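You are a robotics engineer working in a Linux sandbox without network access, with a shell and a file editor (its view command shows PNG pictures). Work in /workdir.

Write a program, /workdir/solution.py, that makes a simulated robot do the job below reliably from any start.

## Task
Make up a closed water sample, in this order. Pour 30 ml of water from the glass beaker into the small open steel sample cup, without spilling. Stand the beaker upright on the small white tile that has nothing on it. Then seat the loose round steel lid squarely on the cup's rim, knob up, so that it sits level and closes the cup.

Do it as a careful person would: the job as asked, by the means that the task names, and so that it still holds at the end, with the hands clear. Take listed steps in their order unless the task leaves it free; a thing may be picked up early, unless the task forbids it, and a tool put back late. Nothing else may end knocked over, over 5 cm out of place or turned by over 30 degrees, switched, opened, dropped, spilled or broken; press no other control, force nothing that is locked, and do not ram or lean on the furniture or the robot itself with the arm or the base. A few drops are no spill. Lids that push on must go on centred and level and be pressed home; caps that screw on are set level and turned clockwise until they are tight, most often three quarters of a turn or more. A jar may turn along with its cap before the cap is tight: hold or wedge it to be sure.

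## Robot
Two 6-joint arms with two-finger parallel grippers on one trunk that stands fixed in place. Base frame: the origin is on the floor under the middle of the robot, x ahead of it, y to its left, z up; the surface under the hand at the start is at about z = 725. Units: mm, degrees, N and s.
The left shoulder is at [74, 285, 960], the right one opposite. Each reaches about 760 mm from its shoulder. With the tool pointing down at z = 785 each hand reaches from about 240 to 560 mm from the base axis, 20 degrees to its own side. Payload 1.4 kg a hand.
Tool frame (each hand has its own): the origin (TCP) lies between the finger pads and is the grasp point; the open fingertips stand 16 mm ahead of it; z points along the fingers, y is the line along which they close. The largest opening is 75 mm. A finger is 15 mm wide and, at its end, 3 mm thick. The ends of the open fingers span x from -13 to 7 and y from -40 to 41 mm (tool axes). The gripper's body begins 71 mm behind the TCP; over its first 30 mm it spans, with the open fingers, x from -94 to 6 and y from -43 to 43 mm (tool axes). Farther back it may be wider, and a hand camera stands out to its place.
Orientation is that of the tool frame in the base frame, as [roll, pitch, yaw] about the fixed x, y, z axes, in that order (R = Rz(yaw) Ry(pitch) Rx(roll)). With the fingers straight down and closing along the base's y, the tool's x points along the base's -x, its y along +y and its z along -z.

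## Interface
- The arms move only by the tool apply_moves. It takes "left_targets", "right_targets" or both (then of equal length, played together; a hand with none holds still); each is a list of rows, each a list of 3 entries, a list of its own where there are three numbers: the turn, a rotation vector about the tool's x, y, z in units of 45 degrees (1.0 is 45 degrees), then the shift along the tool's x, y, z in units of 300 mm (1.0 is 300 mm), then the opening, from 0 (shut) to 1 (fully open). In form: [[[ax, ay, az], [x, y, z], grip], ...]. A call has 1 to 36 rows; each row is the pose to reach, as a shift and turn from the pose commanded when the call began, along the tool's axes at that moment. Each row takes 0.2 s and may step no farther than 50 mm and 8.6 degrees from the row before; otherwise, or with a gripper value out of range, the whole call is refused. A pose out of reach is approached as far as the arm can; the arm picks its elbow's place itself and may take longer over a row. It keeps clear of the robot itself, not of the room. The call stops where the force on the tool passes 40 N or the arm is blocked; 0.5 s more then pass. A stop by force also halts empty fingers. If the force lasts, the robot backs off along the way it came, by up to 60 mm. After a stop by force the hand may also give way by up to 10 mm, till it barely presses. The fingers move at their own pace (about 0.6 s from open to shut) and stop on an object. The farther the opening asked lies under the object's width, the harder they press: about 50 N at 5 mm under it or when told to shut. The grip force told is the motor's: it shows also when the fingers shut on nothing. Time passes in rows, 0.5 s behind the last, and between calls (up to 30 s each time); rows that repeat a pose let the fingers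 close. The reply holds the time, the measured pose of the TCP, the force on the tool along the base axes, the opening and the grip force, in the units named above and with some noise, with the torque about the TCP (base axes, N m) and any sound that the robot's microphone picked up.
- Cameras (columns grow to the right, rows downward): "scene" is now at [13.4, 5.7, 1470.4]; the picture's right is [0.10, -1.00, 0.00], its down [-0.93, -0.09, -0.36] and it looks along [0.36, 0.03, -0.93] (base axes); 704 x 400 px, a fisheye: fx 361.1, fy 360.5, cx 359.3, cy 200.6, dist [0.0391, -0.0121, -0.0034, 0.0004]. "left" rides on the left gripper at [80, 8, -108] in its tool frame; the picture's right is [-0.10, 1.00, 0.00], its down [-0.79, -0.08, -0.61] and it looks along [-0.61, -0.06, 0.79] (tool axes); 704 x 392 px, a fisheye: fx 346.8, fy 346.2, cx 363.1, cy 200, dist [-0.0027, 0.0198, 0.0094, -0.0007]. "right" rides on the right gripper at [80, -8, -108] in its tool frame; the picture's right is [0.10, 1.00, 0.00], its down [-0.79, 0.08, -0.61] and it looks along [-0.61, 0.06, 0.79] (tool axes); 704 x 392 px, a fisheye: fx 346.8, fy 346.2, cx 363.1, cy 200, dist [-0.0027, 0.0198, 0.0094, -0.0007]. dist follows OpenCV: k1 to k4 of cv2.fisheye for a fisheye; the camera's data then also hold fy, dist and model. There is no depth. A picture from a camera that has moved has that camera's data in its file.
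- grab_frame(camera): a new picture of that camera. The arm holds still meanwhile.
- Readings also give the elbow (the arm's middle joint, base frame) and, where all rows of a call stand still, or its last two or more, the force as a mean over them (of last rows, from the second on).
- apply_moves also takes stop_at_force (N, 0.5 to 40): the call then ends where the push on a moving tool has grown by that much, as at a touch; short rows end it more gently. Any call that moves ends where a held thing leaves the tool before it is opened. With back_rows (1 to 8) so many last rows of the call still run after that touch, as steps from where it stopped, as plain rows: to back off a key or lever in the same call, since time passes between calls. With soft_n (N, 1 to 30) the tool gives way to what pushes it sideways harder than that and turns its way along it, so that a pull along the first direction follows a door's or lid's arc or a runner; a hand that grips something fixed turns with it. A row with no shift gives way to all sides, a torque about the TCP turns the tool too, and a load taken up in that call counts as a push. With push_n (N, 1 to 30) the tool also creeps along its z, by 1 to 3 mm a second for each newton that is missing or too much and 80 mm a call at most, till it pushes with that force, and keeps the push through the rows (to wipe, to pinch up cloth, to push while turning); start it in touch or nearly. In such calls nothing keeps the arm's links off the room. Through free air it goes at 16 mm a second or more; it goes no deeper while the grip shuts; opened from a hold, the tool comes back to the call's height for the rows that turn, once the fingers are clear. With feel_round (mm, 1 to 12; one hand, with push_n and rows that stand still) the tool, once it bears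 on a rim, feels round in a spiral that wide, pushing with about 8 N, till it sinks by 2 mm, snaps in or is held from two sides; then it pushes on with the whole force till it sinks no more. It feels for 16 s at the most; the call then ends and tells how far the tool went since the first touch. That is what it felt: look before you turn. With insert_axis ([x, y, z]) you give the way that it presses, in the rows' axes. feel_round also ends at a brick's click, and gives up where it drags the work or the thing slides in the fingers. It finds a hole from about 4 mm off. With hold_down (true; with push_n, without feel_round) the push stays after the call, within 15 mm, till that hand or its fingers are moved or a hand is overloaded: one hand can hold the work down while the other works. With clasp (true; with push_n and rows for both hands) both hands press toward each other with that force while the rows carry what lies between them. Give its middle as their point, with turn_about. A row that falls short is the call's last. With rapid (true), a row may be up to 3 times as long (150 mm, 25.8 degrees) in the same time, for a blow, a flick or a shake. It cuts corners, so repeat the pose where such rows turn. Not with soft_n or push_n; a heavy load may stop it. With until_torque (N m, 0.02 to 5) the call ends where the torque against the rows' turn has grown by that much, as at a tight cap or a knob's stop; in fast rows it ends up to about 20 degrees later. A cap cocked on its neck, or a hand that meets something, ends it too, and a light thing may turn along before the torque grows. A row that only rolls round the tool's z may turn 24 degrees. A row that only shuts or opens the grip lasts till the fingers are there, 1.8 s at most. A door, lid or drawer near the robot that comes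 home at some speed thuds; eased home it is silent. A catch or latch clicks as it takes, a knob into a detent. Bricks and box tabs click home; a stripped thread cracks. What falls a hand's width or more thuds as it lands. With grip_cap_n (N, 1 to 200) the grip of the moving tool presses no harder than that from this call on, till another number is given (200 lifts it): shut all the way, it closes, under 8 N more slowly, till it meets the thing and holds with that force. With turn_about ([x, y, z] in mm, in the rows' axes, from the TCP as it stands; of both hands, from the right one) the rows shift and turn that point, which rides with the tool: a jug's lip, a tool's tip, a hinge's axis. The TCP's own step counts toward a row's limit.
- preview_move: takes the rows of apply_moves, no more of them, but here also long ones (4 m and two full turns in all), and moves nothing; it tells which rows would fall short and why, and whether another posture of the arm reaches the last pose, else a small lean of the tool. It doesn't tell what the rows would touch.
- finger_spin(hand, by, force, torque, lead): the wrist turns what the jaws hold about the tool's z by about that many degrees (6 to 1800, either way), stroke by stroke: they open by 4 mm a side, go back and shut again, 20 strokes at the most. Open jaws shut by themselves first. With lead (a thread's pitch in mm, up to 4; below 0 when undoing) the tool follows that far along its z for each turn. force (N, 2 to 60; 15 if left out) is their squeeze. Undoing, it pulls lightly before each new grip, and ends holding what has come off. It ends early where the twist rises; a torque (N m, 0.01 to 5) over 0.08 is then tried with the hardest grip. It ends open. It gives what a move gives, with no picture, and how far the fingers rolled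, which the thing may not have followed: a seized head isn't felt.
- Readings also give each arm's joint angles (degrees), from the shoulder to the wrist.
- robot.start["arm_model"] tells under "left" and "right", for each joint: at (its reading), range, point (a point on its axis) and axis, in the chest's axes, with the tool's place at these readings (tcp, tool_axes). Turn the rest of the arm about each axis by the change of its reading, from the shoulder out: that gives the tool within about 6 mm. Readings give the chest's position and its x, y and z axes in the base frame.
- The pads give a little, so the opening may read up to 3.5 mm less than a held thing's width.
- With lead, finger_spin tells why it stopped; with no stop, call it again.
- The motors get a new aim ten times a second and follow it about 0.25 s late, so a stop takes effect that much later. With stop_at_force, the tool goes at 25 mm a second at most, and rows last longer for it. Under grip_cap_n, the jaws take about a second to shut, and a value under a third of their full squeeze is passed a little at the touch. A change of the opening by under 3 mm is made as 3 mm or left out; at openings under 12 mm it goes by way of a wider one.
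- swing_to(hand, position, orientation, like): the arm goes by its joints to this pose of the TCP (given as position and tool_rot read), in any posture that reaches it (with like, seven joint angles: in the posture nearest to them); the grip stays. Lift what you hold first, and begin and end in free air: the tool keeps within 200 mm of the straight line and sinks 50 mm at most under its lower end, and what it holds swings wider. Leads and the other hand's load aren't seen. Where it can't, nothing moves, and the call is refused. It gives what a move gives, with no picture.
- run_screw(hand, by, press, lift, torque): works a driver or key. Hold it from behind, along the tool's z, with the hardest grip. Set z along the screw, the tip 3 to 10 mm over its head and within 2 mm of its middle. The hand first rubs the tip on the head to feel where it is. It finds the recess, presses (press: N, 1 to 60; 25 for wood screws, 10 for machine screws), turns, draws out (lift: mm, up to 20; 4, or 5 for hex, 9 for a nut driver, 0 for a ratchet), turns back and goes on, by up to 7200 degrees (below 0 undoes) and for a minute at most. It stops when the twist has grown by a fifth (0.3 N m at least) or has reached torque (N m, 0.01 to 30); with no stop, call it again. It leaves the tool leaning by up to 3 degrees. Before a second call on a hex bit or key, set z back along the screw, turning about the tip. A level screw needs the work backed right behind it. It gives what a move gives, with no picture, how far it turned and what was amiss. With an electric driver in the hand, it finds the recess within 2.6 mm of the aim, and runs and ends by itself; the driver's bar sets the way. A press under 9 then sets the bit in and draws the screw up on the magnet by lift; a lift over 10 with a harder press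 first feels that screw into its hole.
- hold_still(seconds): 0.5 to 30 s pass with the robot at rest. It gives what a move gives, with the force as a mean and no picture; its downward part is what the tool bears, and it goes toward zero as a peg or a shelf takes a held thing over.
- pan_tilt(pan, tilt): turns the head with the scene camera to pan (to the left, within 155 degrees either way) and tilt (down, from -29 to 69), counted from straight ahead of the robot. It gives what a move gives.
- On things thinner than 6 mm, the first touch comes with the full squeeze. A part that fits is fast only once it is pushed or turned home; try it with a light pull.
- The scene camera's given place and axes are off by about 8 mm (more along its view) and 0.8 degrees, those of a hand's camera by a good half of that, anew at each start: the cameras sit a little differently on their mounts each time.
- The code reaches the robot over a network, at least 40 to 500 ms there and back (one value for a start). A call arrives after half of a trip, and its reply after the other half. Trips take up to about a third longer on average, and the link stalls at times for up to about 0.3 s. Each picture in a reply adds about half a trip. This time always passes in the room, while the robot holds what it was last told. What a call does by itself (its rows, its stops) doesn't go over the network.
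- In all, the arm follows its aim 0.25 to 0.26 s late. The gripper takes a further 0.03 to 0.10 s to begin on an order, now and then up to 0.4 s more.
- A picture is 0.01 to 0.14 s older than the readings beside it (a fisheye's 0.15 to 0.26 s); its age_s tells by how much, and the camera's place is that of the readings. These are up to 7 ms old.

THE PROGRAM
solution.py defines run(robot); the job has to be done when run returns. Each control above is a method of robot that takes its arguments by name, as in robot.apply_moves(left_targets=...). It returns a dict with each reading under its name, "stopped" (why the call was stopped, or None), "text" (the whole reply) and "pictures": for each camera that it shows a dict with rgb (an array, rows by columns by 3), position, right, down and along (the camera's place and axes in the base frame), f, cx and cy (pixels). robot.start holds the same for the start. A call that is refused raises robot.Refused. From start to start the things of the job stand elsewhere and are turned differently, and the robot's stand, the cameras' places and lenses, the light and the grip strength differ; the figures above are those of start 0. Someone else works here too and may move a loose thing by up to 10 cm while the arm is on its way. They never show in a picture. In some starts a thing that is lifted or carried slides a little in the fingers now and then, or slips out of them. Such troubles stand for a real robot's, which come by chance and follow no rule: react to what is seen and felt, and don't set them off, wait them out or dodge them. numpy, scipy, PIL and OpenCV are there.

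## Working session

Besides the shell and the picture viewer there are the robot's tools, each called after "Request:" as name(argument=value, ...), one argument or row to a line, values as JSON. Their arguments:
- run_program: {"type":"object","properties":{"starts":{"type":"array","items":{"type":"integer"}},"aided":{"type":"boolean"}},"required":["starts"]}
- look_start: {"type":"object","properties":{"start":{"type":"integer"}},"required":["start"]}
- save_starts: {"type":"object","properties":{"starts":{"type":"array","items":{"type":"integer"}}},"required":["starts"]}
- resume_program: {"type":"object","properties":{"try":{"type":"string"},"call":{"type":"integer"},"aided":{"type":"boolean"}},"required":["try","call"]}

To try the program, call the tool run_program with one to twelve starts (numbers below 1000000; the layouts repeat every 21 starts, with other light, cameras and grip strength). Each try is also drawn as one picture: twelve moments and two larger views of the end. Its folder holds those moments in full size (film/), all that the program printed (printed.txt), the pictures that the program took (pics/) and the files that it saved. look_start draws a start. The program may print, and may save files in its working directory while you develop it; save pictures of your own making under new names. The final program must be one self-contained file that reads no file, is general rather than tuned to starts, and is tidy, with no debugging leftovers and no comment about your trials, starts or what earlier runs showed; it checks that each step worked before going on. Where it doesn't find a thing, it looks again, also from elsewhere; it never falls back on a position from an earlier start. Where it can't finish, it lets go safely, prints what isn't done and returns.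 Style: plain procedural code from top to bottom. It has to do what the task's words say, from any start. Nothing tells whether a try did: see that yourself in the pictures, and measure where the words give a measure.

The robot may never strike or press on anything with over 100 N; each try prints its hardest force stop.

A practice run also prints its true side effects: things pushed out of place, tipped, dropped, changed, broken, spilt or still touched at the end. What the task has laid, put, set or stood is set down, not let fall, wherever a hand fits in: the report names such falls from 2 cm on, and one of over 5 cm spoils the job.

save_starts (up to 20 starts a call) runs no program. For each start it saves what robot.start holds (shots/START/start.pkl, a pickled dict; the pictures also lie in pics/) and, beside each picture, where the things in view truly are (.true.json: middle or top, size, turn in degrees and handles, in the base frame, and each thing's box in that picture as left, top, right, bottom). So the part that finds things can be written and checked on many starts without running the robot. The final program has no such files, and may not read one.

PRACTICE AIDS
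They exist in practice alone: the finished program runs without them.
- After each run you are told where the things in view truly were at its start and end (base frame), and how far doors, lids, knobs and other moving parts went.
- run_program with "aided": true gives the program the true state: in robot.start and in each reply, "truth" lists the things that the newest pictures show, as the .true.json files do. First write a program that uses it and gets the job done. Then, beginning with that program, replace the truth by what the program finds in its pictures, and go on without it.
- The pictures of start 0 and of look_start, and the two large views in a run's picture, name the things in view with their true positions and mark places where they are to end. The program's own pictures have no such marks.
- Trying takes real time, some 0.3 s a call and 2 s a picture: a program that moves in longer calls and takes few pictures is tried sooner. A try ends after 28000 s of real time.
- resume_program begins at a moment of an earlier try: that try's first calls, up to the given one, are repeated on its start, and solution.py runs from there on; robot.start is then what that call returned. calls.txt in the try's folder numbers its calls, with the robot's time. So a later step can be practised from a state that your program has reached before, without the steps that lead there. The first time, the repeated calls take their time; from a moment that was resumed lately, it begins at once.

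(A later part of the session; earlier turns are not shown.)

```bash
cd /workdir; ls; wc -l prog.py wrap.py solution.py; cat wrap.py
```

```text
__pycache__
crops.py
data.py
dev.py
draw.py
kin.py
mont.py
pics
plan1.py
prog.py
runs
see.py
sheet.py
shots
solution.py
start0
t1.py
t_bk.py
t_bk2.py
t_det.py
t_fing.py
t_fing2.py
t_fing3.py
t_geo.py
t_sur.py
tools_list.py
view
vis.py
wrap.py
  717 prog.py
   30 wrap.py
   30 solution.py
  777 total
import sys; sys.path.insert(0,'/workdir')
import pickle, traceback, time, numpy as np
import prog
np.set_printoptions(precision=1,suppress=True,linewidth=200)
NAMES={'lab beaker':'beaker','steel sample cup':'cup','flat cup lid':'lid','small white tile':'tile'}
class Proxy:
    def __init__(s,r):
        s.r=r; s.start=r.start; s.Refused=r.Refused; s.log=[]; s.last=r.start; s.f=open('notes.txt','w'); s.n=0
    def note(s,*a):
        print(*[round(float(x),1) if isinstance(x,(float,np.floating)) else x for x in a],file=s.f,flush=True)
        if s.log: s.log[-1]['notes'].append(a)
    def __getattr__(s,name):
        def call(**k):
            r=getattr(s.r,name)(**k); s.n+=1
            if name=='grab_frame':
                c=k['camera']; fr=sys._getframe(2)
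                s.log.append(dict(tag=fr.f_code.co_name,cam=c,pic=r['pictures'][c],r={k:v for k,v in s.last.items() if k!='pictures'},truth=r.get('truth'),notes=[],
                    arm=pickle.loads(pickle.dumps(prog.ARM)),place=dict(prog.PLACE),
                    loc={k:v for k,v in fr.f_locals.items() if isinstance(v,(int,float,str,np.ndarray,tuple,np.floating))}))
                t=' '.join(f"{NAMES[t['name']]}={t['centre']}/{t['tilt']}/{t['yaw']:.0f}" for t in (r.get('truth') or []) if t['name'] in NAMES).replace('.0','').replace(', ',',')
                print(f"#{len(s.log)-1} call {s.n} t={s.last['time']} {c} {fr.f_code.co_name} | {t}",file=s.f,flush=True)
            elif name!='preview_move': s.last=r
            return r
        return call
def run(robot):
    p=Proxy(robot); prog.note=p.note; t=time.time()
    try: prog.run(p)
    except Exception: traceback.print_exc(limit=-3,file=sys.stdout)
    finally:
        pickle.dump(p.log,open('log.pkl','wb')); print('real %.0f s'%(time.time()-t))
```

```bash
cd /workdir; sed -n 1,420p prog.py
```

```text
"""Pour 30 ml from the beaker into the cup, stand the beaker on the empty tile, put the lid on the cup.

The left hand works the beaker while the right hand's camera watches; the right hand then moves the lid.
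The arms' readings are a few degrees off, so every fine move is steered by outlines fitted to pictures.
Lengths are in mm, angles in degrees, volumes in ml.
"""
import cv2
import numpy as np
from scipy.spatial.transform import Rotation

UP = np.array([0.0, 0.0, 1.0])
LEVEL = np.eye(3)
ROUND = np.arange(0, 360, 7.5)

BENCH = 725.0
BEAKER_R, BEAKER_H, SPOUT = 35.0, 94.0, 3.5
CUP_R, CUP_IN, CUP_H = 30.0, 24.9, 41.0
LID_R, LID_H, KNOB_R, KNOB_H = 32.0, 4.0, 6.0, 15.0
TILE_HALF, TILE_H = np.array([105.0, 68.0]), 6.0

PARK = dict(left=[250.0, 430.0, 1000.0], right=[250.0, -430.0, 1000.0])
SHOULDER = dict(left=np.array([60.0, 300.0, 0.0]), right=np.array([60.0, -300.0, 0.0]))
LENS = dict(left=np.array([80.0, 8.0, -108.0]), right=np.array([80.0, -8.0, -108.0]))
FINGER = np.array([[[6.2, 37.5, 15.5], [-4.8, 37.5, 15.5]], [[-8.8, 37.5, 11.6], [-26.8, 37.5, -12.0]],
                   [[8.2, 39.4, 12.2], [8.2, 43.0, -7.8]], [[8.2, 43.8, -12.8], [8.2, 53.2, -35.8]]])

STATE, ARM, PLACE = {}, {}, {}


class Trouble(Exception):
    """A step did not work out."""


def note(*a): pass  #DEV


# ---------------------------------------------------------------- geometry

def turn(degrees):
    return Rotation.from_rotvec(np.array(degrees, float), degrees=True).as_matrix()


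def turn_of(R):
    return Rotation.from_matrix(R).as_rotvec(degrees=True)


def norm(v):
    return np.linalg.norm(v)


def unit(v):
    return v / (np.linalg.norm(v, axis=-1, keepdims=True) + 1e-12)


def heading(angle):
    a = np.radians(angle)
    return np.stack([np.cos(a), np.sin(a), 0 * a], -1)


def azimuth(v):
    return np.degrees(np.arctan2(v[1], v[0]))


def wrap(angle):
    return (angle + 180) % 360 - 180


def between(a, b):
    """The least rotation that takes direction a to direction b."""
    axis = np.cross(a, b)
    return turn(unit(axis) * np.degrees(np.arctan2(norm(axis), a @ b)))


def pointing(toward, pitch):
    """Tool orientation with the fingers toward that azimuth and that far below the horizontal."""
    return Rotation.from_euler("xyz", [180, 90 - pitch, 180 + toward], degrees=True).as_matrix()


def at_height(point, height):
    return np.array([point[0], point[1], BENCH + height])


def grid(*spans):
    axes = [np.linspace(-half, half, 2 * int(np.ceil(half / step)) + 1) for half, step in spans]
    return np.stack(np.meshgrid(*axes, indexing="ij"), -1).reshape(-1, len(spans))


# ---------------------------------------------------------------- outlines
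# A shape gives curves (points, tangents, kind of edge) for a thing at centre, turned by R.
# The centre of beaker, cup and lid is that of the rim; the beaker's x axis points to its spout.

def ring(centre, R, radius, angles=ROUND):
    points = centre + (np.reshape(radius, (-1, 1)) * heading(angles)) @ R.T
    return points, unit(np.gradient(points, axis=0))


def segment(a, b, n):
    return np.linspace(a, b, n), np.tile(unit(b - a), (n, 1))


def rim_radius(angle):
    return BEAKER_R + SPOUT * np.maximum(0, 1 - np.abs(wrap(angle)) / 18)


def rim_shape(cam, centre, R, angles=ROUND):
    return [(*ring(centre, R, rim_radius(angles), angles), "dark")]


def beaker_shape(cam, centre, R):
    eye = (cam["at"] - centre) @ R
    half = np.degrees(np.arccos(min(BEAKER_R / norm(eye[:2]), 0.9)))
    front = azimuth(eye) + np.linspace(-half, half, 24)
    sides = ring(centre, R, BEAKER_R - 0.3, front)[0][[0, -1]]
    return [*rim_shape(cam, centre, R), (*ring(centre - 93.5 * R[:, 2], R, BEAKER_R - 0.5, front), "step"),
            *[(*segment(p - 8 * R[:, 2], p - 90 * R[:, 2], 20), "step") for p in sides]]


def cup_shape(cam, centre, R):
    return [(*ring(centre, R, radius), "step") for radius in (CUP_R, CUP_IN)]


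def lid_shape(cam, centre, R):
    knob = centre + KNOB_H * R[:, 2]
    return [(*ring(centre, R, LID_R), "step"),
            (*ring(knob, between(UP, unit(cam["at"] - knob)), KNOB_R, ROUND[::4]), "step")]


def tile_shape(cam, centre, R):
    corners = [centre + R[:, :2] @ (TILE_HALF * s) for s in ((1, 1), (-1, 1), (-1, -1), (1, -1))]
    return [(*segment(0.95 * a + 0.05 * b, 0.05 * a + 0.95 * b, 14), "step")
            for a, b in zip(corners, corners[1:] + corners[:1])]


def finger_shape(cam, centre, R):
    return [(*segment(*(centre + (edge * [1, side, 1]) @ R.T), 12), "step") for side in (-1, 1) for edge in FINGER]


SHAPE = dict(beaker=beaker_shape, cup=cup_shape, lid=lid_shape)
HEIGHT = dict(beaker=BEAKER_H, cup=CUP_H, lid=LID_H)


# ---------------------------------------------------------------- pictures

def camera(picture):
    """The camera's data, with maps of how clearly and which way steps and dark lines run in its picture."""
    rgb = picture["rgb"].astype(np.float32)
    log = cv2.GaussianBlur(np.log(rgb + 15), (0, 0), 0.8)
    gy, gx = np.gradient(log, axis=(0, 1))
    size = (gx * gx + gy * gy).sum(-1)
    step = np.dstack([(gx * gx - gy * gy).sum(-1), 2 * (gx * gy).sum(-1)]) / (size + 12 * np.median(size))[..., None]
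    xy, xx = np.gradient(gx.mean(-1))
    yy = np.gradient(gy.mean(-1), axis=0)
    bend = np.hypot(xx - yy, 2 * xy)
    dark = np.dstack([xx - yy, 2 * xy]) / np.hypot(bend, 6 * np.median(bend))[..., None]
    axes = np.array([picture["right"], picture["down"], picture["along"]]).T
    return dict(rgb=rgb, soft=cv2.GaussianBlur(rgb, (0, 0), 0.6), step=step, dark=dark,
                blue=log[..., 2] - log[..., 0], light=log.mean(-1), at=np.array(picture["position"], float),
                R=Rotation.from_matrix(axes).as_matrix(), f=np.array([picture["f"], picture["fy"]]),
                c=np.array([picture["cx"], picture["cy"]]), k=picture["dist"])


def project(cam, points):
    q = (points - cam["at"]) @ cam["R"]
    r = np.hypot(q[..., 0], q[..., 1]) + 1e-9
    t = np.arctan2(r, q[..., 2])
    t2, k = t * t, cam["k"]
    d = t * (1 + t2 * (k[0] + t2 * (k[1] + t2 * (k[2] + t2 * k[3]))))
    return q[..., :2] * (d / r)[..., None] * cam["f"] + cam["c"]


def sample(image, uv):
    return cv2.remap(image, uv.astype(np.float32), None, cv2.INTER_LINEAR)


def across(cam, points, tangents):
    uv = project(cam, points)
    t = unit(project(cam, points + 0.1 * tangents) - uv)
    return uv, t, t[:, ::-1] * [1, -1]


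def match(cam, curves, shifts=np.zeros((1, 3))):
    """How well the curves follow edges of the picture, for each shift of them."""
    total = []
    for points, tangents, kind in curves:
        n = across(cam, points, tangents)[2]
        way = np.stack([n[:, 0] ** 2 - n[:, 1] ** 2, 2 * n[:, 0] * n[:, 1]], -1)
        total.append(np.concatenate([(sample(cam[kind], project(cam, points + part[:, None])) * way).sum(-1)
                                     for part in np.array_split(shifts, len(shifts) // 2000 + 1)]))
    return np.hstack(total).mean(1)


def edges(cam, points, tangents, kind, reach):
    """The edge next to each point of a curve: its pixel, its normal and how clear it is."""
    uv, t, n = across(cam, points, tangents)
    s = np.arange(-reach - 2, reach + 2.01, 0.5)
    p = np.mean([sample(cam["soft"], uv[:, None] + s[:, None] * n[:, None] + k * t[:, None])
                 for k in (-1.2, 0, 1.2)], 0)
    if kind == "step":
        g = np.linalg.norm(p[:, 5:-3] - p[:, 3:-5] + 0.5 * (p[:, 6:-2] - p[:, 2:-6]), axis=-1)
    else:
        g = np.maximum((np.minimum(p[:, 8:], p[:, :-8]) - p[:, 4:-4]).sum(-1), 0)
    s, row = s[4:-4], np.arange(len(uv))
    clear = g ** 2 / (g ** 2 + 12.0 ** 2)
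    peak = (g[:, 1:-1] >= g[:, :-2]) & (g[:, 1:-1] > g[:, 2:])
    i = 1 + (peak * (clear * g ** 0.3 * np.exp(-(s / reach) ** 2))[:, 1:-1]).argmax(1)
    a, b, c = g[row, i - 1], g[row, i], g[row, i + 1]
    offset = s[i] + np.clip(0.25 * (a - c) / np.minimum(a - 2 * b + c, -1e-6), -0.5, 0.5)
    seen = (uv > 4).all(1) & (uv < np.array(cam["rgb"].shape[1::-1]) - 5).all(1) & peak.any(1)
    return uv + offset[:, None] * n, n, seen * clear[row, i]


def fit(cam, shape, centre, R, shift=20, tilt=5, spin=0.01, reaches=(5, 4, 3, 2, 2)):
    """Draw a shape onto the edges near it; shift, tilt and spin say how unsure the given pose is.

    Returns the centre, the rotation and the share of the outline that lies on a clear edge.
    """
    def curves(x):
        return shape(cam, centre + x[:3], R @ turn(x[3:]))

    def misfit(x):
        return ((project(cam, np.concatenate([c[0] for c in curves(x)])) - found) * normal).sum(1)

    x, prior = np.zeros(6), 1 / np.array([shift, shift, shift, tilt, tilt, spin]) ** 2
    for reach in reaches:
        found, normal, clear = map(np.concatenate, zip(*[edges(cam, *c, reach) for c in curves(x)]))
        r = misfit(x)
        J = np.stack([(misfit(x + 0.1 * e) - r) / 0.1 for e in np.eye(6)], 1)
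        d = np.zeros(6)
        for scale in reach / np.array([1, 2, 3, 3]):
            w = clear / (1 + ((r + J @ d) / scale) ** 2) ** 2
            d = -np.linalg.solve(J.T @ (w[:, None] * J) + np.diag(prior), J.T @ (w * r) + prior * x)
        x = x + d
    return centre + x[:3], R @ turn(x[3:]), float(np.mean(clear * np.exp(-((r + J @ d) / 0.9) ** 2)))


def best(fits):
    return max(fits, key=lambda f: f[2])


def track(cam, shape, centre, R, span, lean=0, **unsure):
    """Find a shape again within span mm and lean degrees of where it is expected."""
    distance = norm(centre - cam["at"])
    shifts = grid((span, distance / 240), (span, distance / 240), (span, distance / 40))
    shifts = shifts @ between(UP, unit(cam["at"] - centre)).T
    starts = []
    for tilt in grid((lean, 2.5), (lean, 2.5), (0, 1)):
        score = match(cam, shape(cam, centre, R @ turn(tilt)), shifts)
        starts.append((centre + shifts[score.argmax()], R @ turn(tilt), score.max()))
    starts.sort(key=lambda s: -s[2])
    return best(fit(cam, shape, *s[:2], **unsure) for s in starts[:4])


def peaks(cam, shape, centre, blocks, shifts):
    """The best place for an upright shape in each block, best first."""
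    found = []
    for block in centre + blocks:
        score = match(cam, shape(cam, block, LEVEL), shifts)
        found.append((block + shifts[score.argmax()], score.max()))
    return sorted(found, key=lambda f: -f[1])


def looks_like(cam, kind, centre):
    """Count the signs beyond its outline that this is the thing: bench around it, and its shine inside."""
    around = project(cam, ring(at_height(centre, 0), LEVEL, 70)[0])[None]
    inside = sample(cam["light"], project(cam, ring(centre, LEVEL, np.resize([10, 15, 20], 48))[0])[None])
    paler = np.percentile(inside, 20) - np.median(sample(cam["light"], around))
    shine = dict(lid=paler > 0.2, cup=paler < 0.2 < inside.std(), beaker=inside.std() < 0.27)[kind]
    return int(np.median(sample(cam["blue"], around)) > 0.15) + int(shine)


def find_tile(cam, centre, half):
    """The plain white oblong of the tile's size within half (x, y) of centre, fitted; or None."""
    mm = 4
    points = centre + grid((half[0] + 140, mm), (half[1] + 140, mm), (0, 1))
    points = points.reshape(len(np.unique(points[:, 0])), -1, 3)
    light, blue = (sample(cam[layer], project(cam, points)) for layer in ("light", "blue"))
    bench = blue > 0.5 * np.percentile(blue, 90)
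    white = ~bench & (light > np.median(light[bench]) + 0.5)
    plain = white & (np.hypot(*np.gradient(light)) < 0.06)
    offsets = grid((140, mm), (140, mm), (0, 1))
    found = []
    for yaw in range(0, 180, 3):
        out = (np.abs(offsets @ turn(yaw * UP))[:, :2] - TILE_HALF).max(1).reshape(71, 71)
        inner, border = out < -8, (out > 4) & (out < 20)
        score = (cv2.filter2D(np.float32(plain) - bench, -1, inner / inner.sum())
                 + cv2.filter2D(np.float32(bench) - white, -1, border / border.sum()))[35:-35, 35:-35]
        found.append((points[35:-35, 35:-35].reshape(-1, 3)[score.argmax()], turn(yaw * UP), score.max()))
    centre, R, score = best(found)
    note('tile score %.2f' % score)  #DEV
    return fit(cam, tile_shape, centre, R, spin=5, reaches=(12, 8, 5, 3, 2, 2)) if score > 0.8 else None


def find_spout(cam, centre, R):
    """R turned about the beaker's axis so that its x axis points to the spout."""
    fine = np.arange(0, 360, 2.0)
    score = np.array([match(cam, rim_shape(cam, centre, R @ turn(a * UP), fine))[0] for a in fine])
    note('spout', fine[score.argmax()], 'margin %.3f' % (score.max() - score[np.abs(wrap(fine - fine[score.argmax()])) > 25].max()))  #DEV
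    return R @ turn(fine[score.argmax()] * UP)


def levelled(cam, seen, R, place):
    """The camera in the frame in which a thing seen there and turned by R stands upright at place."""
    Q = between(R[:, 2], UP)
    return dict(cam, at=place + Q @ (cam["at"] - seen), R=Q @ cam["R"])


# ---------------------------------------------------------------- arms

def pose(hand):
    reply = STATE["reply"]
    return (np.array(reply[hand + "_position"], float),
            Rotation.from_euler("xyz", reply[hand + "_tool_rot"], degrees=True).as_matrix())


def width(hand):
    return STATE["reply"][hand + "_gripper_width"]


def rows(hand, poses):
    """Rows that take the measured pose to these poses; the command keeps its lead over the reading."""
    p0, R0 = pose(hand)
    arm = ARM[hand]
    return {hand + "_targets": [[(turn_of(R0.T @ R) / 45).tolist(), (arm["aim"].T @ (p - p0) / 300).tolist(),
                                 arm["grip"]] for p, R in poses]}


def reachable(hand, poses):
    return "every row is in reach" in STATE["robot"].preview_move(**rows(hand, poses))["text"]


def first_reachable(hand, poses):
    for p, R in poses:
        if reachable(hand, [(p, R)]):
            return p, R
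    raise Trouble(f"the {hand} arm can't reach a place to look from")


def play(hand, poses, **options):
    R0 = pose(hand)[1]
    reply = STATE["reply"] = STATE["robot"].apply_moves(**rows(hand, poses), **options)
    aim = ARM[hand]["aim"] @ R0.T @ (pose(hand)[1] if reply["stopped"] else poses[-1][1])
    ARM[hand]["aim"] = Rotation.from_matrix(aim).as_matrix()
    if reply["stopped"] and not options:
        raise Trouble(f"the {hand} arm was stopped: {reply['stopped']}")


def path(start, poses, step):
    """Poses at most step mm, or a fifth as many degrees, apart."""
    dense = []
    for (p0, R0), (p1, R1) in zip([start, *poses], poses):
        spin = turn_of(R0.T @ R1)
        n = int(max(norm(p1 - p0), 5 * norm(spin)) / step) + 1
        dense += [(p0 + (p1 - p0) * i / n, R0 @ turn(spin * i / n)) for i in range(1, n + 1)]
    return dense


def move(hand, *poses, step=25, tries=0, within=1.0):
    """Go through the poses, then correct the soft arm's lag up to tries times, till it reads within so many mm."""
    p, R = poses[-1]
    while poses:
        poses = path(pose(hand), poses, step)
        play(hand, poses[:36])
        poses = poses[36:]
    for _ in range(tries):
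        here, turned = pose(hand)
        if max(norm(p - here), 2.5 * norm(turn_of(turned.T @ R))) < within:
            break
        play(hand, path((here, turned), [(p, R)], min(step, 10))[:36])
    note('   move', hand, p, 'err', p - pose(hand)[0], turn_of(R @ pose(hand)[1].T), 'F', STATE['reply'][hand + '_force'], 'w', width(hand))  #DEV


def set_grip(hand, opening):
    ARM[hand]["grip"] = opening
    play(hand, [pose(hand)] * 4)


def wait(seconds):
    STATE["reply"] = STATE["robot"].hold_still(seconds=seconds)


def look(name):
    cam = camera(STATE["robot"].grab_frame(camera=name)["pictures"][name])
    if name in ARM:
        cam["at"] = cam["at"] - pose(name)[1] @ ARM[name]["mount"]
    return cam


def calibrate(hand):
    """Learn how the camera sits on its mount from where it shows the open fingers."""
    p, R = pose(hand)
    seen, _, quality = track(look(hand), finger_shape, p, R, 16, tilt=0.01)
    note('mount', hand, R.T @ (seen - p), '%.2f' % quality)  #DEV
    if quality > ARM[hand]["mount quality"]:
        ARM[hand].update({"mount": ARM[hand]["mount"] + R.T @ (seen - p), "mount quality": quality})


def park(hand):
    p, R = pose(hand)
    move(hand, (p + max(0, BENCH + 190 - p[2]) * UP, R), (np.array(PARK[hand]), pointing(0, 90)))


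def radial(hand, point):
    return azimuth(point - SHOULDER[hand])


# ---------------------------------------------------------------- finding things

def survey(*kinds):
    """Find the things with the head camera, turning the head for another look where one is missing."""
    missing, middle = set(kinds), np.array([470.0, -60.0, BENCH])
    for pan, tilt in ((0, 62), (25, 55), (-25, 55)):
        STATE["reply"] = STATE["robot"].pan_tilt(pan=pan, tilt=tilt)
        cam = look("scene")
        for kind in sorted(missing):
            if kind == "tile":
                found = find_tile(cam, middle + TILE_H * UP, (300, 400))
                if found:
                    PLACE["tile"], STATE["tile yaw"] = at_height(found[0], TILE_H), azimuth(found[1][:, 0])
                    missing.remove(kind)
                continue
```

```bash
cd /workdir; sed -n 420,1000p prog.py
```

```text
                continue
            found = peaks(cam, SHAPE[kind], middle + HEIGHT[kind] * UP, grid((300, 100), (450, 100), (0, 1)),
                          grid((50, 2.5), (50, 2.5), (0, 1)))
            centre, score = max(((c, s + 0.15 * looks_like(cam, kind, c)) for c, s in found[:12]), key=lambda f: f[1])
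            note('survey', kind, centre, '%.2f' % score)  #DEV
            if score > 0.55:
                PLACE[kind] = centre
                missing.remove(kind)
        if not missing:
            return
    raise Trouble("can't find the " + " and the ".join(sorted(missing)))


def find(cam, kind):
    """Fit the thing in a hand's picture, within 15 cm of where it was last seen; None if it isn't there."""
    shape = rim_shape if kind == "beaker" else SHAPE[kind]
    found = peaks(cam, shape, PLACE[kind], grid((120, 60), (120, 60), (0, 1)), grid((30, 1.5), (30, 1.5), (24, 8)))
    others = [PLACE[other] for other in SHAPE if other != kind]
    found = [c for c, _ in found if all(norm((c - other)[:2]) > 45 for other in others)]
    centre, R, quality = best(track(cam, shape, c, LEVEL, 5, 5) for c in found[:3])
    if kind == "beaker":
        R = find_spout(cam, centre, R)
        centre, R, quality = track(cam, beaker_shape, centre, R, 1, 5)
    note('find', kind, centre, turn_of(between(UP, R[:, 2])), '%.2f' % quality)  #DEV
    return (centre, R) if quality > 0.35 else None


def look_down(hand, kind, pitches, distance):
    """Bring the hand's camera over the thing and fit it there; look from elsewhere if it doesn't show."""
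    for side in (0, 0, 30, -30):
        place, toward = PLACE[kind], radial(hand, PLACE[kind]) + side
        sight = LENS[hand] + distance * unit(np.array([-0.4, 0, 1]))
        move(hand, first_reachable(hand, ((place - R @ sight, R) for R in
                                          (pointing(toward + by, pitch) for pitch in pitches for by in (0, -35, 35)))))
        if ARM[hand]["mount quality"] < 0.6:
            calibrate(hand)
        found = find(look(hand), kind)
        if found:
            PLACE[kind] = at_height(found[0], HEIGHT[kind])
            if norm(PLACE[kind] - place) < 45:
                return found
    raise Trouble(f"the {hand} camera doesn't show the {kind}")


def watch(point, sides, distance):
    """Put the right camera aslant over the point, seen from the first azimuth that the arm reaches."""
    move("right", first_reachable("right", (
        (point + distance * (0.74 * heading(side) + 0.67 * UP) - R @ LENS["right"], R) for side in sides
        for R in (pointing(side + 180 - by, pitch) for by, pitch in ((45, 65), (35, 58))))), tries=1, within=5)


# ---------------------------------------------------------------- the beaker
# A hold is a held thing's pose in the tool frame.

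def hold_of(hand_pose, centre, R):
    p, T = hand_pose
    return T.T @ (centre - p), T.T @ R


def hand_for(hold, centre, R):
    T = R @ hold[1].T
    return centre - T @ hold[0], T


def carried(hand, hold):
    p, T = pose(hand)
    return p + T @ hold[0], T @ hold[1]


def spout_side(hold):
    """The spout's azimuth, counted from the way the fingers point."""
    return -azimuth(hold[1].T[:, 2])


def grasp_pose(centre, R, toward, pitch, back=0, up=0):
    Q = between(UP, R[:, 2])
    return centre + Q @ ((3 - back) * heading(toward) + (up - 41) * UP), Q @ pointing(toward, pitch)


def pour_pose(way, tilt, extra=0):
    """The beaker's pose with its lip over the middle of the cup, as low as its wall allows."""
    lip, toward = way
    R = turn(tilt * heading(toward + 90)) @ turn((toward - lip) * UP)
    above = np.interp(tilt, [0, 20, 40, 50, 60, 70, 90], [115, 100, 50, 34, 25, 19, 15])
    return PLACE["cup"] + (above + extra) * UP - 2 * heading(toward) - R @ (rim_radius(lip) * heading(lip)), R


def plan_pour(hold):
    """Choose the lip, which is the spout or well away from it, and the azimuth to pour toward."""
    spout = spout_side(hold)
    sides = [spout] if -66 < spout < -30 else [side for side in (-55, -45, -35, -63) if abs(wrap(side - spout)) > 42]
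    for by in (-22, -10, -35, 5, -48):
        for side in sides:
            way = wrap(side - spout), radial("left", PLACE["cup"]) + by + side
            if reachable("left", [hand_for(hold, *pour_pose(way, tilt, 15)) for tilt in (0, 30, 55, 78)]):
                return way
    return None


def stand_pose(hold, spot, toward, gap):
    return spot + (BEAKER_H + gap) * UP, turn((toward + spout_side(hold)) * UP)


def plan_stand(hold):
    """Choose a spot well inside the tile that the arm reaches, and the azimuth to come from."""
    axes = turn(STATE["tile yaw"] * UP)[:, :2]
    near = -np.sign(unit(PLACE["tile"] - SHOULDER["left"]) @ axes)
    for part in (0.2, 0.6, 1.0):
        spot = PLACE["tile"] + axes @ (part * near * (TILE_HALF - BEAKER_R - 11))
        toward = radial("left", spot)
        poses = [stand_pose(hold, spot + 8 * heading(toward), toward, gap) for gap in (45, 0)]
        if reachable("left", [hand_for(hold, *p) for p in poses]):
            return spot, toward
    return None


def plan_grasp(centre, R):
    """Choose a grasp that keeps the fingers off the spout and allows both the pour and the way to the tile."""
    spout, straight = azimuth(R[:, 0]), radial("left", centre)
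    choices = [straight + by for by in sorted(range(-65, 41, 5), key=lambda by: abs(by + 10))]
    choices = [c for c in choices if abs(abs(wrap(spout - c)) - 90) > 28 and not -36 < wrap(spout - c) < -10]
    centre, R = at_height(centre, BEAKER_H), turn(spout * UP)
    for pitch in (38, 33, 47, 56):
        if not plan_stand(hold_of(grasp_pose(centre, R, straight, pitch), centre, R)):
            continue
        for toward in choices:
            poses = [grasp_pose(centre, R, toward, pitch, *offset) for offset in ((55, 55), (55, 0), (0, 0), (0, 90))]
            if reachable("left", poses) and plan_pour(hold_of(poses[2], centre, R)):
                return toward, pitch
    raise Trouble("no grasp of the beaker is within reach")


def take_beaker():
    """Grasp the beaker from the side, steering by the left camera, and lift it. Returns the hold."""
    centre, R = look_down("left", "beaker", (85, 75, 65, 55), 220)
    toward, pitch = plan_grasp(centre, R)
    note('grasp', toward, pitch, 'spout', azimuth(R[:, 0]))  #DEV
    for steeper, back, up, span, within in ((14, 55, 58, 16, 4), (0, 52, 12, 12, 2), (0, 42, 0, 5, 1), (0, 22, 0, 4, 1)):
        move("left", grasp_pose(centre, R, toward, pitch + steeper, back, up), step=15, tries=3, within=within)
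        centre, R, quality = track(look("left"), beaker_shape, centre, R, span, 2.5, tilt=1.5)
        note('approach', back, centre, turn_of(between(UP, R[:, 2])), '%.2f' % quality)  #DEV
        if quality < 0.25:
            raise Trouble("the beaker is no longer in front of the fingers")
    move("left", grasp_pose(centre, R, toward, pitch), step=6, tries=2)
    set_grip("left", 0)
    if not 64 < width("left") < 74:
        raise Trouble("the fingers didn't close on the beaker")
    hold = hold_of(pose("left"), centre, R)
    p, T = pose("left")
    move("left", (p + 75 * UP, T), step=10, tries=2, within=3)
    return check_hold(hold)


def check_hold(hold):
    """See how the beaker now sits in the fingers."""
    if not 64 < width("left") < 74:
        raise Trouble("the beaker has left the fingers")
    centre, R, quality = track(look("left"), beaker_shape, *carried("left", hold), 6, 5)
    new = hold_of(pose("left"), centre, R)
    note('hold', new[0], new[0] - hold[0], turn_of(hold[1].T @ new[1]), '%.2f' % quality)  #DEV
    return new if quality > 0.3 else hold


def steer(hold, error, poses, **how):
    """Move the held beaker through these true poses, allowing for the left arm's known error."""
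    shift, twist = error
    move("left", *[hand_for(hold, centre + shift, twist @ R) for centre, R in poses], **how)


def sight(cam, shape, hold, error, span, lean):
    """Fit the held beaker in the right camera's levelled picture. Returns its pose and the arm's error."""
    read, turned = carried("left", hold)
    centre, R, quality = track(cam, shape, read - error[0], error[1].T @ turned, span, lean, tilt=2)
    new = read - centre, between(R[:, 2], turned[:, 2])
    note('sight', centre, 'tilt %.1f' % np.degrees(np.arccos(R[2, 2])), 'error', new[0], turn_of(new[1]), '%.2f' % quality)  #DEV
    return centre, R, new, quality


def pour(hold):
    way = plan_pour(hold)
    if not way:
        raise Trouble("the cup is out of reach for pouring")
    note('way', way)  #DEV
    set_grip("right", 0)
    watch(PLACE["cup"], way[1] + np.array([50, 35, 65, 20]), 220)
    found = find(look("right"), "cup")
    if not found:
        raise Trouble("the right camera doesn't show the cup")
    cup, upright = found
    error = np.zeros(3), LEVEL
    steer(hold, error, [pour_pose(way, tilt, 25) for tilt in (0, 20, 40)], step=15, tries=2, within=3)
    for tilt, span, lean in ((40, 25, 5), (45, 6, 2.5), (50, 5, 0), *[(t, 4, 0) for t in range(52, 73, 2)]):
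        if span < 20:
            steer(hold, error, [pour_pose(way, tilt)], step=5, tries=2 if tilt < 51 else 0)
            wait(2)
        cam = look("right")
        cup, _, quality = track(cam, cup_shape, cup, upright, 3, tilt=0.01)
        note('TILT', tilt, 'cup', cup, '%.2f' % quality)  #DEV
        cam = levelled(cam, cup, upright, PLACE["cup"])
        centre, R, new, quality = sight(cam, rim_shape, hold, error, span, lean)
        note('    lip off', centre - pour_pose(way, tilt)[0])  #DEV
        if quality > 0.3:
            error = new
    steer(hold, error, [pour_pose(way, 50)], step=15)
    look("right")  #DEV
    steer(hold, error, [pour_pose(way, tilt) for tilt in (40, 20, 0)], step=15, tries=1, within=3)
    look("right")  #DEV
    return error


def stand_beaker(hold, error):
    hold = check_hold(hold)
    plan = plan_stand(hold)
    if not plan:
        raise Trouble("the tile is out of reach")
    spot, toward = plan
    p, T = pose("right")
    move("right", (p + 60 * UP - 60 * heading(azimuth(spot - p)), T))
    watch(spot + 30 * UP, radial("right", spot) + np.array([190, 205, 175]), 320)
    found = find_tile(look("right"), PLACE["tile"], (130, 130))
    note('tile', found[0], turn_of(found[1]), found[2])  #DEV
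    tile, flat, _ = found
    STATE["tile yaw"] = azimuth(flat[:, 0])
    spot, toward = plan_stand(hold)
    for gap, span, lean in ((50, 20, 5), (25, 6, 2.5), (8, 4, 0)):
        steer(hold, error, [stand_pose(hold, spot, toward, gap)], step=15, tries=3, within=1.5)
        cam = look("right")
        tile, _, quality = fit(cam, tile_shape, tile, flat, tilt=0.01)
        centre, R, new, quality = sight(levelled(cam, tile, flat, PLACE["tile"]), beaker_shape, hold, error, span, lean)
        note('   spot off', centre - stand_pose(hold, spot, toward, gap)[0])  #DEV
        if quality > 0.3:
            error = new
    for _ in range(8):
        p, T = pose("left")
        play("left", path((p, T), [(p - 4 * UP, T)], 2))
        note('down', pose('left')[0] - p, STATE['reply']['left_force'])  #DEV
        look("right")  #DEV
    set_grip("left", 1)
    p, T = pose("left")
    move("left", (p - 60 * heading(toward) + 10 * UP, T), step=6)
    look("left"); look("right")  #DEV
    park("left")


# ---------------------------------------------------------------- the lid

def knob_pose(centre, R, toward, pitch, up=0):
    T = between(UP, R[:, 2]) @ pointing(toward, pitch)
    return centre + (KNOB_H + up) * R[:, 2] - T @ [0, 0, 11], T


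def close_cup():
    set_grip("right", 1)
    cup, upright = look_down("right", "cup", (72, 62), 200)
    centre, R = look_down("right", "lid", (72, 62), 200)
    toward, pitch = radial("right", centre), 72
    for up, span in ((30, 10), (14, 4), (0, 3)):
        move("right", knob_pose(centre, R, toward, pitch, up), step=10, tries=3)
        centre, R, quality = track(look("right"), lid_shape, centre, R, span, tilt=1.5)
        note('lid', up, centre, turn_of(R), '%.2f' % quality)  #DEV
    move("right", knob_pose(centre, R, toward, pitch), step=10, tries=3)
    set_grip("right", 0)
    hold = hold_of(pose("right"), centre, R)
    p, T = pose("right")
    move("right", (p + 80 * UP, T), step=10)
    centre, R, quality = track(look("right"), lid_shape, *carried("right", hold), 6, 5)
    new = hold_of(pose("right"), centre, R)
    note('lid hold', new[0], new[0] - hold[0], turn_of(hold[1].T @ new[1]), '%.2f' % quality, width('right'))  #DEV
    hold = new
    spin = turn((radial("right", cup) - toward) * UP)
    for up, span in ((45, 12), (25, 4), (12, 3), (6, 3)):
        move("right", hand_for(hold, cup + up * upright[:, 2], between(UP, upright[:, 2]) @ spin), step=15, tries=3)
        cup, upright, quality = track(look("right"), cup_shape, cup, upright, span, tilt=1)
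        note('cup', up, cup, turn_of(upright), '%.2f' % quality)  #DEV
    for _ in range(6):
        p, T = pose("right")
        play("right", path((p, T), [(p - 3 * UP, T)], 2))
        note('down', pose('right')[0] - p, STATE['reply']['right_force'])  #DEV
        look("right")  #DEV
    set_grip("right", 0.5)
    p, T = pose("right")
    move("right", (p + 60 * UP, T), step=8)
    look("right")  #DEV
    park("right")


def run(robot):
    STATE.update(robot=robot, reply=robot.start)
    for hand in PARK:
        ARM[hand] = {"aim": pose(hand)[1], "grip": 1, "mount": np.zeros(3), "mount quality": 0}
    for hand in PARK:
        park(hand)
        calibrate(hand)
    survey("beaker", "cup", "lid", "tile")
    hold = take_beaker()
    error = pour(hold)
    stand_beaker(hold, error)
    close_cup()
```

```bash
cd /workdir; cp wrap.py solution.py; cat sheet.py; cat draw.py; cat data.py
```

```text
import cv2,numpy as np,pickle,sys,glob
def sheet(ims,out,cols=2,scale=1):
    ims=[cv2.resize(i,None,fx=scale,fy=scale,interpolation=cv2.INTER_AREA if scale<1 else cv2.INTER_CUBIC) if scale!=1 else i for i in ims]
    H=max(i.shape[0] for i in ims);W=max(i.shape[1] for i in ims)
    ims=[cv2.copyMakeBorder(i,0,H-i.shape[0],0,W-i.shape[1],cv2.BORDER_CONSTANT) for i in ims]
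    while len(ims)%cols: ims.append(np.zeros_like(ims[0]))
    cv2.imwrite(out,np.vstack([np.hstack(ims[i:i+cols]) for i in range(0,len(ims),cols)]))
def lab(im,t):
    im=np.ascontiguousarray(im); cv2.putText(im,t,(4,14),0,.45,(0,255,255),1); return im
if __name__=='__main__':
    d=glob.glob(f'/workdir/runs/{sys.argv[1]}*')[0]
    L=pickle.load(open(d+'/log.pkl','rb'))
    sel=sys.argv[2] if len(sys.argv)>2 else 'True'
    crop=eval(sys.argv[5]) if len(sys.argv)>5 else None
    ims=[]
    for i,e in enumerate(L):
        if eval(sel,dict(i=i,cam=e['cam'],tag=e['tag'])):
            im=e['pic']['rgb'][:,:,::-1]
            if crop: im=im[crop[1]:crop[3],crop[0]:crop[2]]
            sc=float(sys.argv[4]) if len(sys.argv)>4 else 1
            im=cv2.resize(np.ascontiguousarray(im),None,fx=sc,fy=sc,interpolation=cv2.INTER_AREA if sc<1 else cv2.INTER_CUBIC)
            ims.append(lab(im,f"{i} {e['cam']} {e['tag']}"))
    sheet(ims,'/workdir/view/s.png',int(sys.argv[3]) if len(sys.argv)>3 else 2)
from see import *
from sheet import sheet,lab
def draw(cam,curves,size=330,m=14,text=''):
    uv=project(cam,np.concatenate([p[0] for p in curves]))
    lo=np.maximum(uv.min(0).astype(int)-m,0);hi=uv.max(0).astype(int)+m
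    im=np.clip(cam['rgb'][lo[1]:hi[1],lo[0]:hi[0],::-1],0,255).astype(np.uint8)
    sc=size/max(im.shape); im=cv2.resize(im,None,fx=sc,fy=sc,interpolation=cv2.INTER_CUBIC)
    for p in uv: cv2.circle(im,tuple(np.round((p-lo+.5)*sc-.5).astype(int)),1,(0,0,255),-1)
    return lab(im,text)
import pickle,glob,json,numpy as np
NAMES={'lab beaker':'beaker','steel sample cup':'cup','flat cup lid':'lid','small white tile':'tile'}
def tdict(things):
    out={}
    for t in things:
        if t['name'] in NAMES: out.setdefault(NAMES[t['name']],t)
    return out
def starts():
    for s in range(21):
        d=pickle.load(open(f'/workdir/shots/{s}/start.pkl','rb'))
        for c in ('scene','left','right'):
            yield dict(id=f's{s}{c[0]}',cam=c,tag='start',pic=d['pictures'][c],r=d,T=tdict(json.load(open(f'/workdir/shots/{s}/pics/000_{c}.true.json'))['things']))
def logs(pat):
    for d in sorted(glob.glob(f'/workdir/runs/{pat}*')):
        try: L=pickle.load(open(d+'/log.pkl','rb'))
        except FileNotFoundError: continue
        for i,e in enumerate(L):
            e['id']=d.split('/')[-1].replace('_start','.')+f'#{i}'; e['T']=tdict(e['truth'] or []); yield e
```

Request:
run_program(
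  starts=[3],
  aided=true,
)

```text
start 3: the program ran to its end; ended at 18 s after 18 calls; force stops 0; side effects: none; picture: runs/012_start3/film.png
truly, at the start (base frame, mm): lab beaker middle [397.0, 41.0, 772.0], turned 139.0 degrees; steel sample cup middle [332.0, -82.0, 746.0], turned 178.0 degrees; small white tile middle [530.0, -112.0, 728.0], turned 175.0 degrees; flat cup lid middle [451.0, -265.0, 737.0], turned 60.0 degrees; sixth sample cup rim top [332.0, -82.0, 766.0], turned 63.0 degrees; watch glass middle [590.0, -360.0, 730.0], turned -90.0 degrees; test tube middle [565.0, -513.0, 804.0], turned 161.0 degrees; napkin pack middle [669.0, 323.0, 776.0], turned -81.0 degrees; test tube middle [566.0, -543.0, 804.0], turned 161.0 degrees
truly, at the end (base frame, mm): lab beaker middle [397.0, 41.0, 772.0], turned 139.0 degrees; steel sample cup middle [332.0, -82.0, 746.0], turned 178.0 degrees; small white tile middle [530.0, -112.0, 728.0], turned 175.0 degrees; flat cup lid middle [451.0, -265.0, 737.0], turned 60.0 degrees; sixth sample cup rim top [332.0, -82.0, 766.0], turned 63.0 degrees; test tube middle [565.0, -513.0, 804.0], turned 161.0 degrees; test tube middle [566.0, -543.0, 804.0], turned 161.0 degrees; test tube middle [568.0, -573.0, 804.0], turned 161.0 degrees; test tube middle [600.0, -541.0, 804.0], turned 147.0 degrees; test tube middle [575.0, -633.0, 804.0], turned 110.0 degrees; watch glass middle [590.0, -360.0, 730.0], turned -90.0 degrees; test tube middle [606.0, -601.0, 804.0], turned 111.0 degrees; test tube rack middle [590.0, -590.0, 762.0], turned -87.0 degrees
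Traceback (most recent call last):
  File "/workdir/prog.py", line 554, in take_beaker
    centre, R = look_down("left", "beaker", (85, 75, 65, 55), 220)
                ~~~~~~~~~^^^^^^^^^^^^^^^^^^^^^^^^^^^^^^^^^^^^^^^^^
  File "/workdir/prog.py", line 452, in look_down
    move(hand, first_reachable(hand, ((place - R @ sight, R) for R in
               ~~~~~~~~~~~~~~~^^^^^^^^^^^^^^^^^^^^^^^^^^^^^^^^^^^^^^^
  File "/workdir/prog.py", line 335, in first_reachable
    raise Trouble(f"the {hand} arm can't reach a place to look from")
prog.Trouble: the left arm can't reach a place to look from
real 38 s
```

```bash
cd /workdir; cat runs/012_start3/notes.txt; cat runs/012_start3/calls.txt | cut -c1-260; cat kin.py
```

```text
   move left [ 250.  430. 1000.] err [-3.  -1.1  0.8] [-0.6 -0.  -0.2] F [3.5, 0.7, 2.5] w 75.0
#0 call 2 t=1.5 left calibrate | beaker=[397,41,772]/0/139 cup=[332,-82,746]/0/178 tile=[530,-112,728]/0/175 lid=[451,-265,737]/0/60
mount left [ 6.3 -1.9 -2.7] 0.76
   move right [ 250. -430. 1000.] err [1.9 1.6 0.2] [ 0.3 -0.4 -0. ] F [0.1, 1.3, -0.2] w 75.0
#1 call 4 t=5.3 right calibrate | beaker=[397,41,772]/0/139 cup=[332,-82,746]/0/178 tile=[530,-112,728]/0/175 lid=[451,-265,737]/0/60
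mount right [ 0.3 -1.3 -2. ] 0.86
#2 call 6 t=8.2 scene survey | beaker=[397,41,772]/0/139 cup=[332,-82,746]/0/178 tile=[530,-112,728]/0/175 lid=[451,-265,737]/0/60
survey beaker [787.5  72.5 819. ] 0.65
survey cup [332.5 -80.  766. ] 0.83
survey lid [ 452.5 -262.5  729. ] 0.96
tile score 1.94
1 1.5 s apply_moves
2 1.7 s grab_frame
3 5.3 s apply_moves
4 5.6 s grab_frame
5 8.2 s pan_tilt
6 8.5 s grab_frame
7 15.2 s preview_move
8 15.4 s preview_move
9 15.7 s preview_move
10 15.9 s preview_move
11 16.1 s preview_move
12 16.4 s preview_move
13 16.7 s preview_move
14 17.0 s preview_move
15 17.2 s preview_move
16 17.5 s preview_move
17 17.8 s preview_move
18 18.0 s preview_move
import numpy as np, pickle, json
from scipy.spatial.transform import Rotation as Rot
def load(s): return pickle.load(open(f'/workdir/shots/{s}/start.pkl','rb'))
def truth(s):
    th={}
    for c in ['scene','left','right']:
        for t in json.load(open(f'/workdir/shots/{s}/pics/000_{c}.true.json'))['things']:
            th.setdefault(t['name'],t)
    return th
def rod(a,t):
    K=np.array([[0,-a[2],a[1]],[a[2],0,-a[0]],[-a[1],a[0],0]])
    return np.eye(3)+np.sin(t)*K+(1-np.cos(t))*K@K
def model(st,hand):
    m=st['arm_model'][hand]; J=[0,1,3,4,5,6]
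    ax=np.array(m['axis'])[J]; ax/=np.linalg.norm(ax,axis=1)[:,None]
    c=np.array(st['chest position'])
    return dict(at=np.array(m['at'])[J],rng=np.array(m['range'])[J],pt=np.array(m['point'])[J]+c,ax=ax,tcp=np.array(m['tcp'])+c,R=Rot.from_matrix(np.array(m['tool_axes']).T).as_matrix())
def fk(m,q):
    R=np.eye(3);t=np.zeros(3);P=[];A=[]
    for i in range(6):
        P.append(R@m['pt'][i]+t);A.append(R@m['ax'][i])
        r=rod(m['ax'][i],np.radians(q[i]-m['at'][i]))
        t=R@(m['pt'][i]-r@m['pt'][i])+t;R=R@r
    return R@m['tcp']+t,R@m['R'],np.array(P),np.array(A)
def ik(m,p,R,q):
    q=np.array(q,float)
    for it in range(60):
        p0,R0,P,A=fk(m,q)
        e=np.r_[p-p0,200*Rot.from_matrix(R@R0.T).as_rotvec()]
        if np.linalg.norm(e)<.3:break
        J=np.vstack([np.cross(A,p0-P).T,200*A.T])
        d=np.degrees(np.linalg.solve(J.T@J+30*np.eye(6),J.T@e))
        d*=min(1,20/np.abs(d).max())
        q=np.clip(q+d,m['rng'][:,0],m['rng'][:,1])
    return q,np.linalg.norm(e)
def toolR(az,pitch):
    return Rot.from_euler('xyz',[180,90-pitch,180+az],degrees=True).as_matrix()
if __name__=='__main__':
    np.set_printoptions(precision=1,suppress=True,linewidth=150)
    st=load(0);m=model(st,'left')
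    print(fk(m,[19.8,0.3,105.3,74.2,90.4,19.7])[:2])
    print(fk(m,[0,0,90,0,90,0]))
    print(toolR(0,30))
    for s in range(21):
        th=truth(s)
        out=f'{s:2d} '
        for pitch in (25,35,45,55):
            out+=f' | p{pitch}'
            for n in ('lab beaker','small white tile'):
                c=np.array(th[n]['centre']);c[2]=785
                rad=np.degrees(np.arctan2(c[1]-300,c[0]-60))
                q,e=ik(m,c,toolR(rad,pitch),[-rad,20,100,0,90,0])
                out+=f' {np.hypot(c[1]-300,c[0]-60):4.0f}:'+(f'{q[1]:4.0f}{q[2]:4.0f}{q[3]:4.0f}' if e<1 else f'  e={e:5.0f}   ')
        print(out)
```

```bash
cd /workdir; python3 sheet.py 012 "i==2" 1 2; cat t_sur.py
```

```text
from see import *
from data import *
import itertools,time
def patch(cam,layer,centres,offsets):
    return np.concatenate([sample(cam[layer],project(cam,offsets+part[:,None])) for part in np.array_split(centres,len(centres)//4000+1)])
SH=dict(cup=(cup_shape,CUP_H),lid=(lid_shape,LID_H),beaker=(beaker_shape,BEAKER_H))
def cands(cam,kind,n=4):
    shape,h=SH[kind]; out=[]
    for b in grid((300,100),(450,100),(0,1))+[470,-60,BENCH+h]:
        sh=grid((50,2.5),(50,2.5),(0,1)); s=match(cam,shape(cam,b,LEVEL),sh); out.append((s.max(),b+sh[s.argmax()]))
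    return sorted(out,key=lambda o:-o[0])
def feats(cam,kind,p):
    foot=np.array([p[0],p[1],BENCH])
    around=sample(cam['blue'],project(cam,ring(foot,LEVEL,70,ROUND)[0])[None])[0]
    ins=np.concatenate([ring(p,LEVEL,r,ROUND[::2])[0] for r in(10,15,20)])
    li=sample(cam['light'],project(cam,ins)[None])[0]; lo=sample(cam['light'],project(cam,ring(foot,LEVEL,70,ROUND)[0])[None])[0]
    return 'b%.2f d%.2f s%.2f'%(np.percentile(around,35),np.percentile(li,20)-np.median(lo),li.std())
if __name__=='__main__':
  for e in itertools.chain(logs('009'),starts()):
    if e['cam']!='scene': continue
    cam=camera(e['pic']); t0=time.time(); line=e['id'].ljust(9)
    for k in SH:
        if k not in e['T']: continue
        C=cands(cam,k); t=np.array(e['T'][k]['centre'])
        good=[c for c in C if np.hypot(*(c[1]-t)[:2])<30][:1]; bad=[c for c in C if np.hypot(*(c[1]-t)[:2])>=30][0]
        line+=f' | {k} '+(f"{good[0][0]:.2f} {feats(cam,k,good[0][1])}" if good else '-'*22)+f" / {bad[0]:.2f} {feats(cam,k,bad[1])}"
    print(line,'%.1fs'%(time.time()-t0))
```

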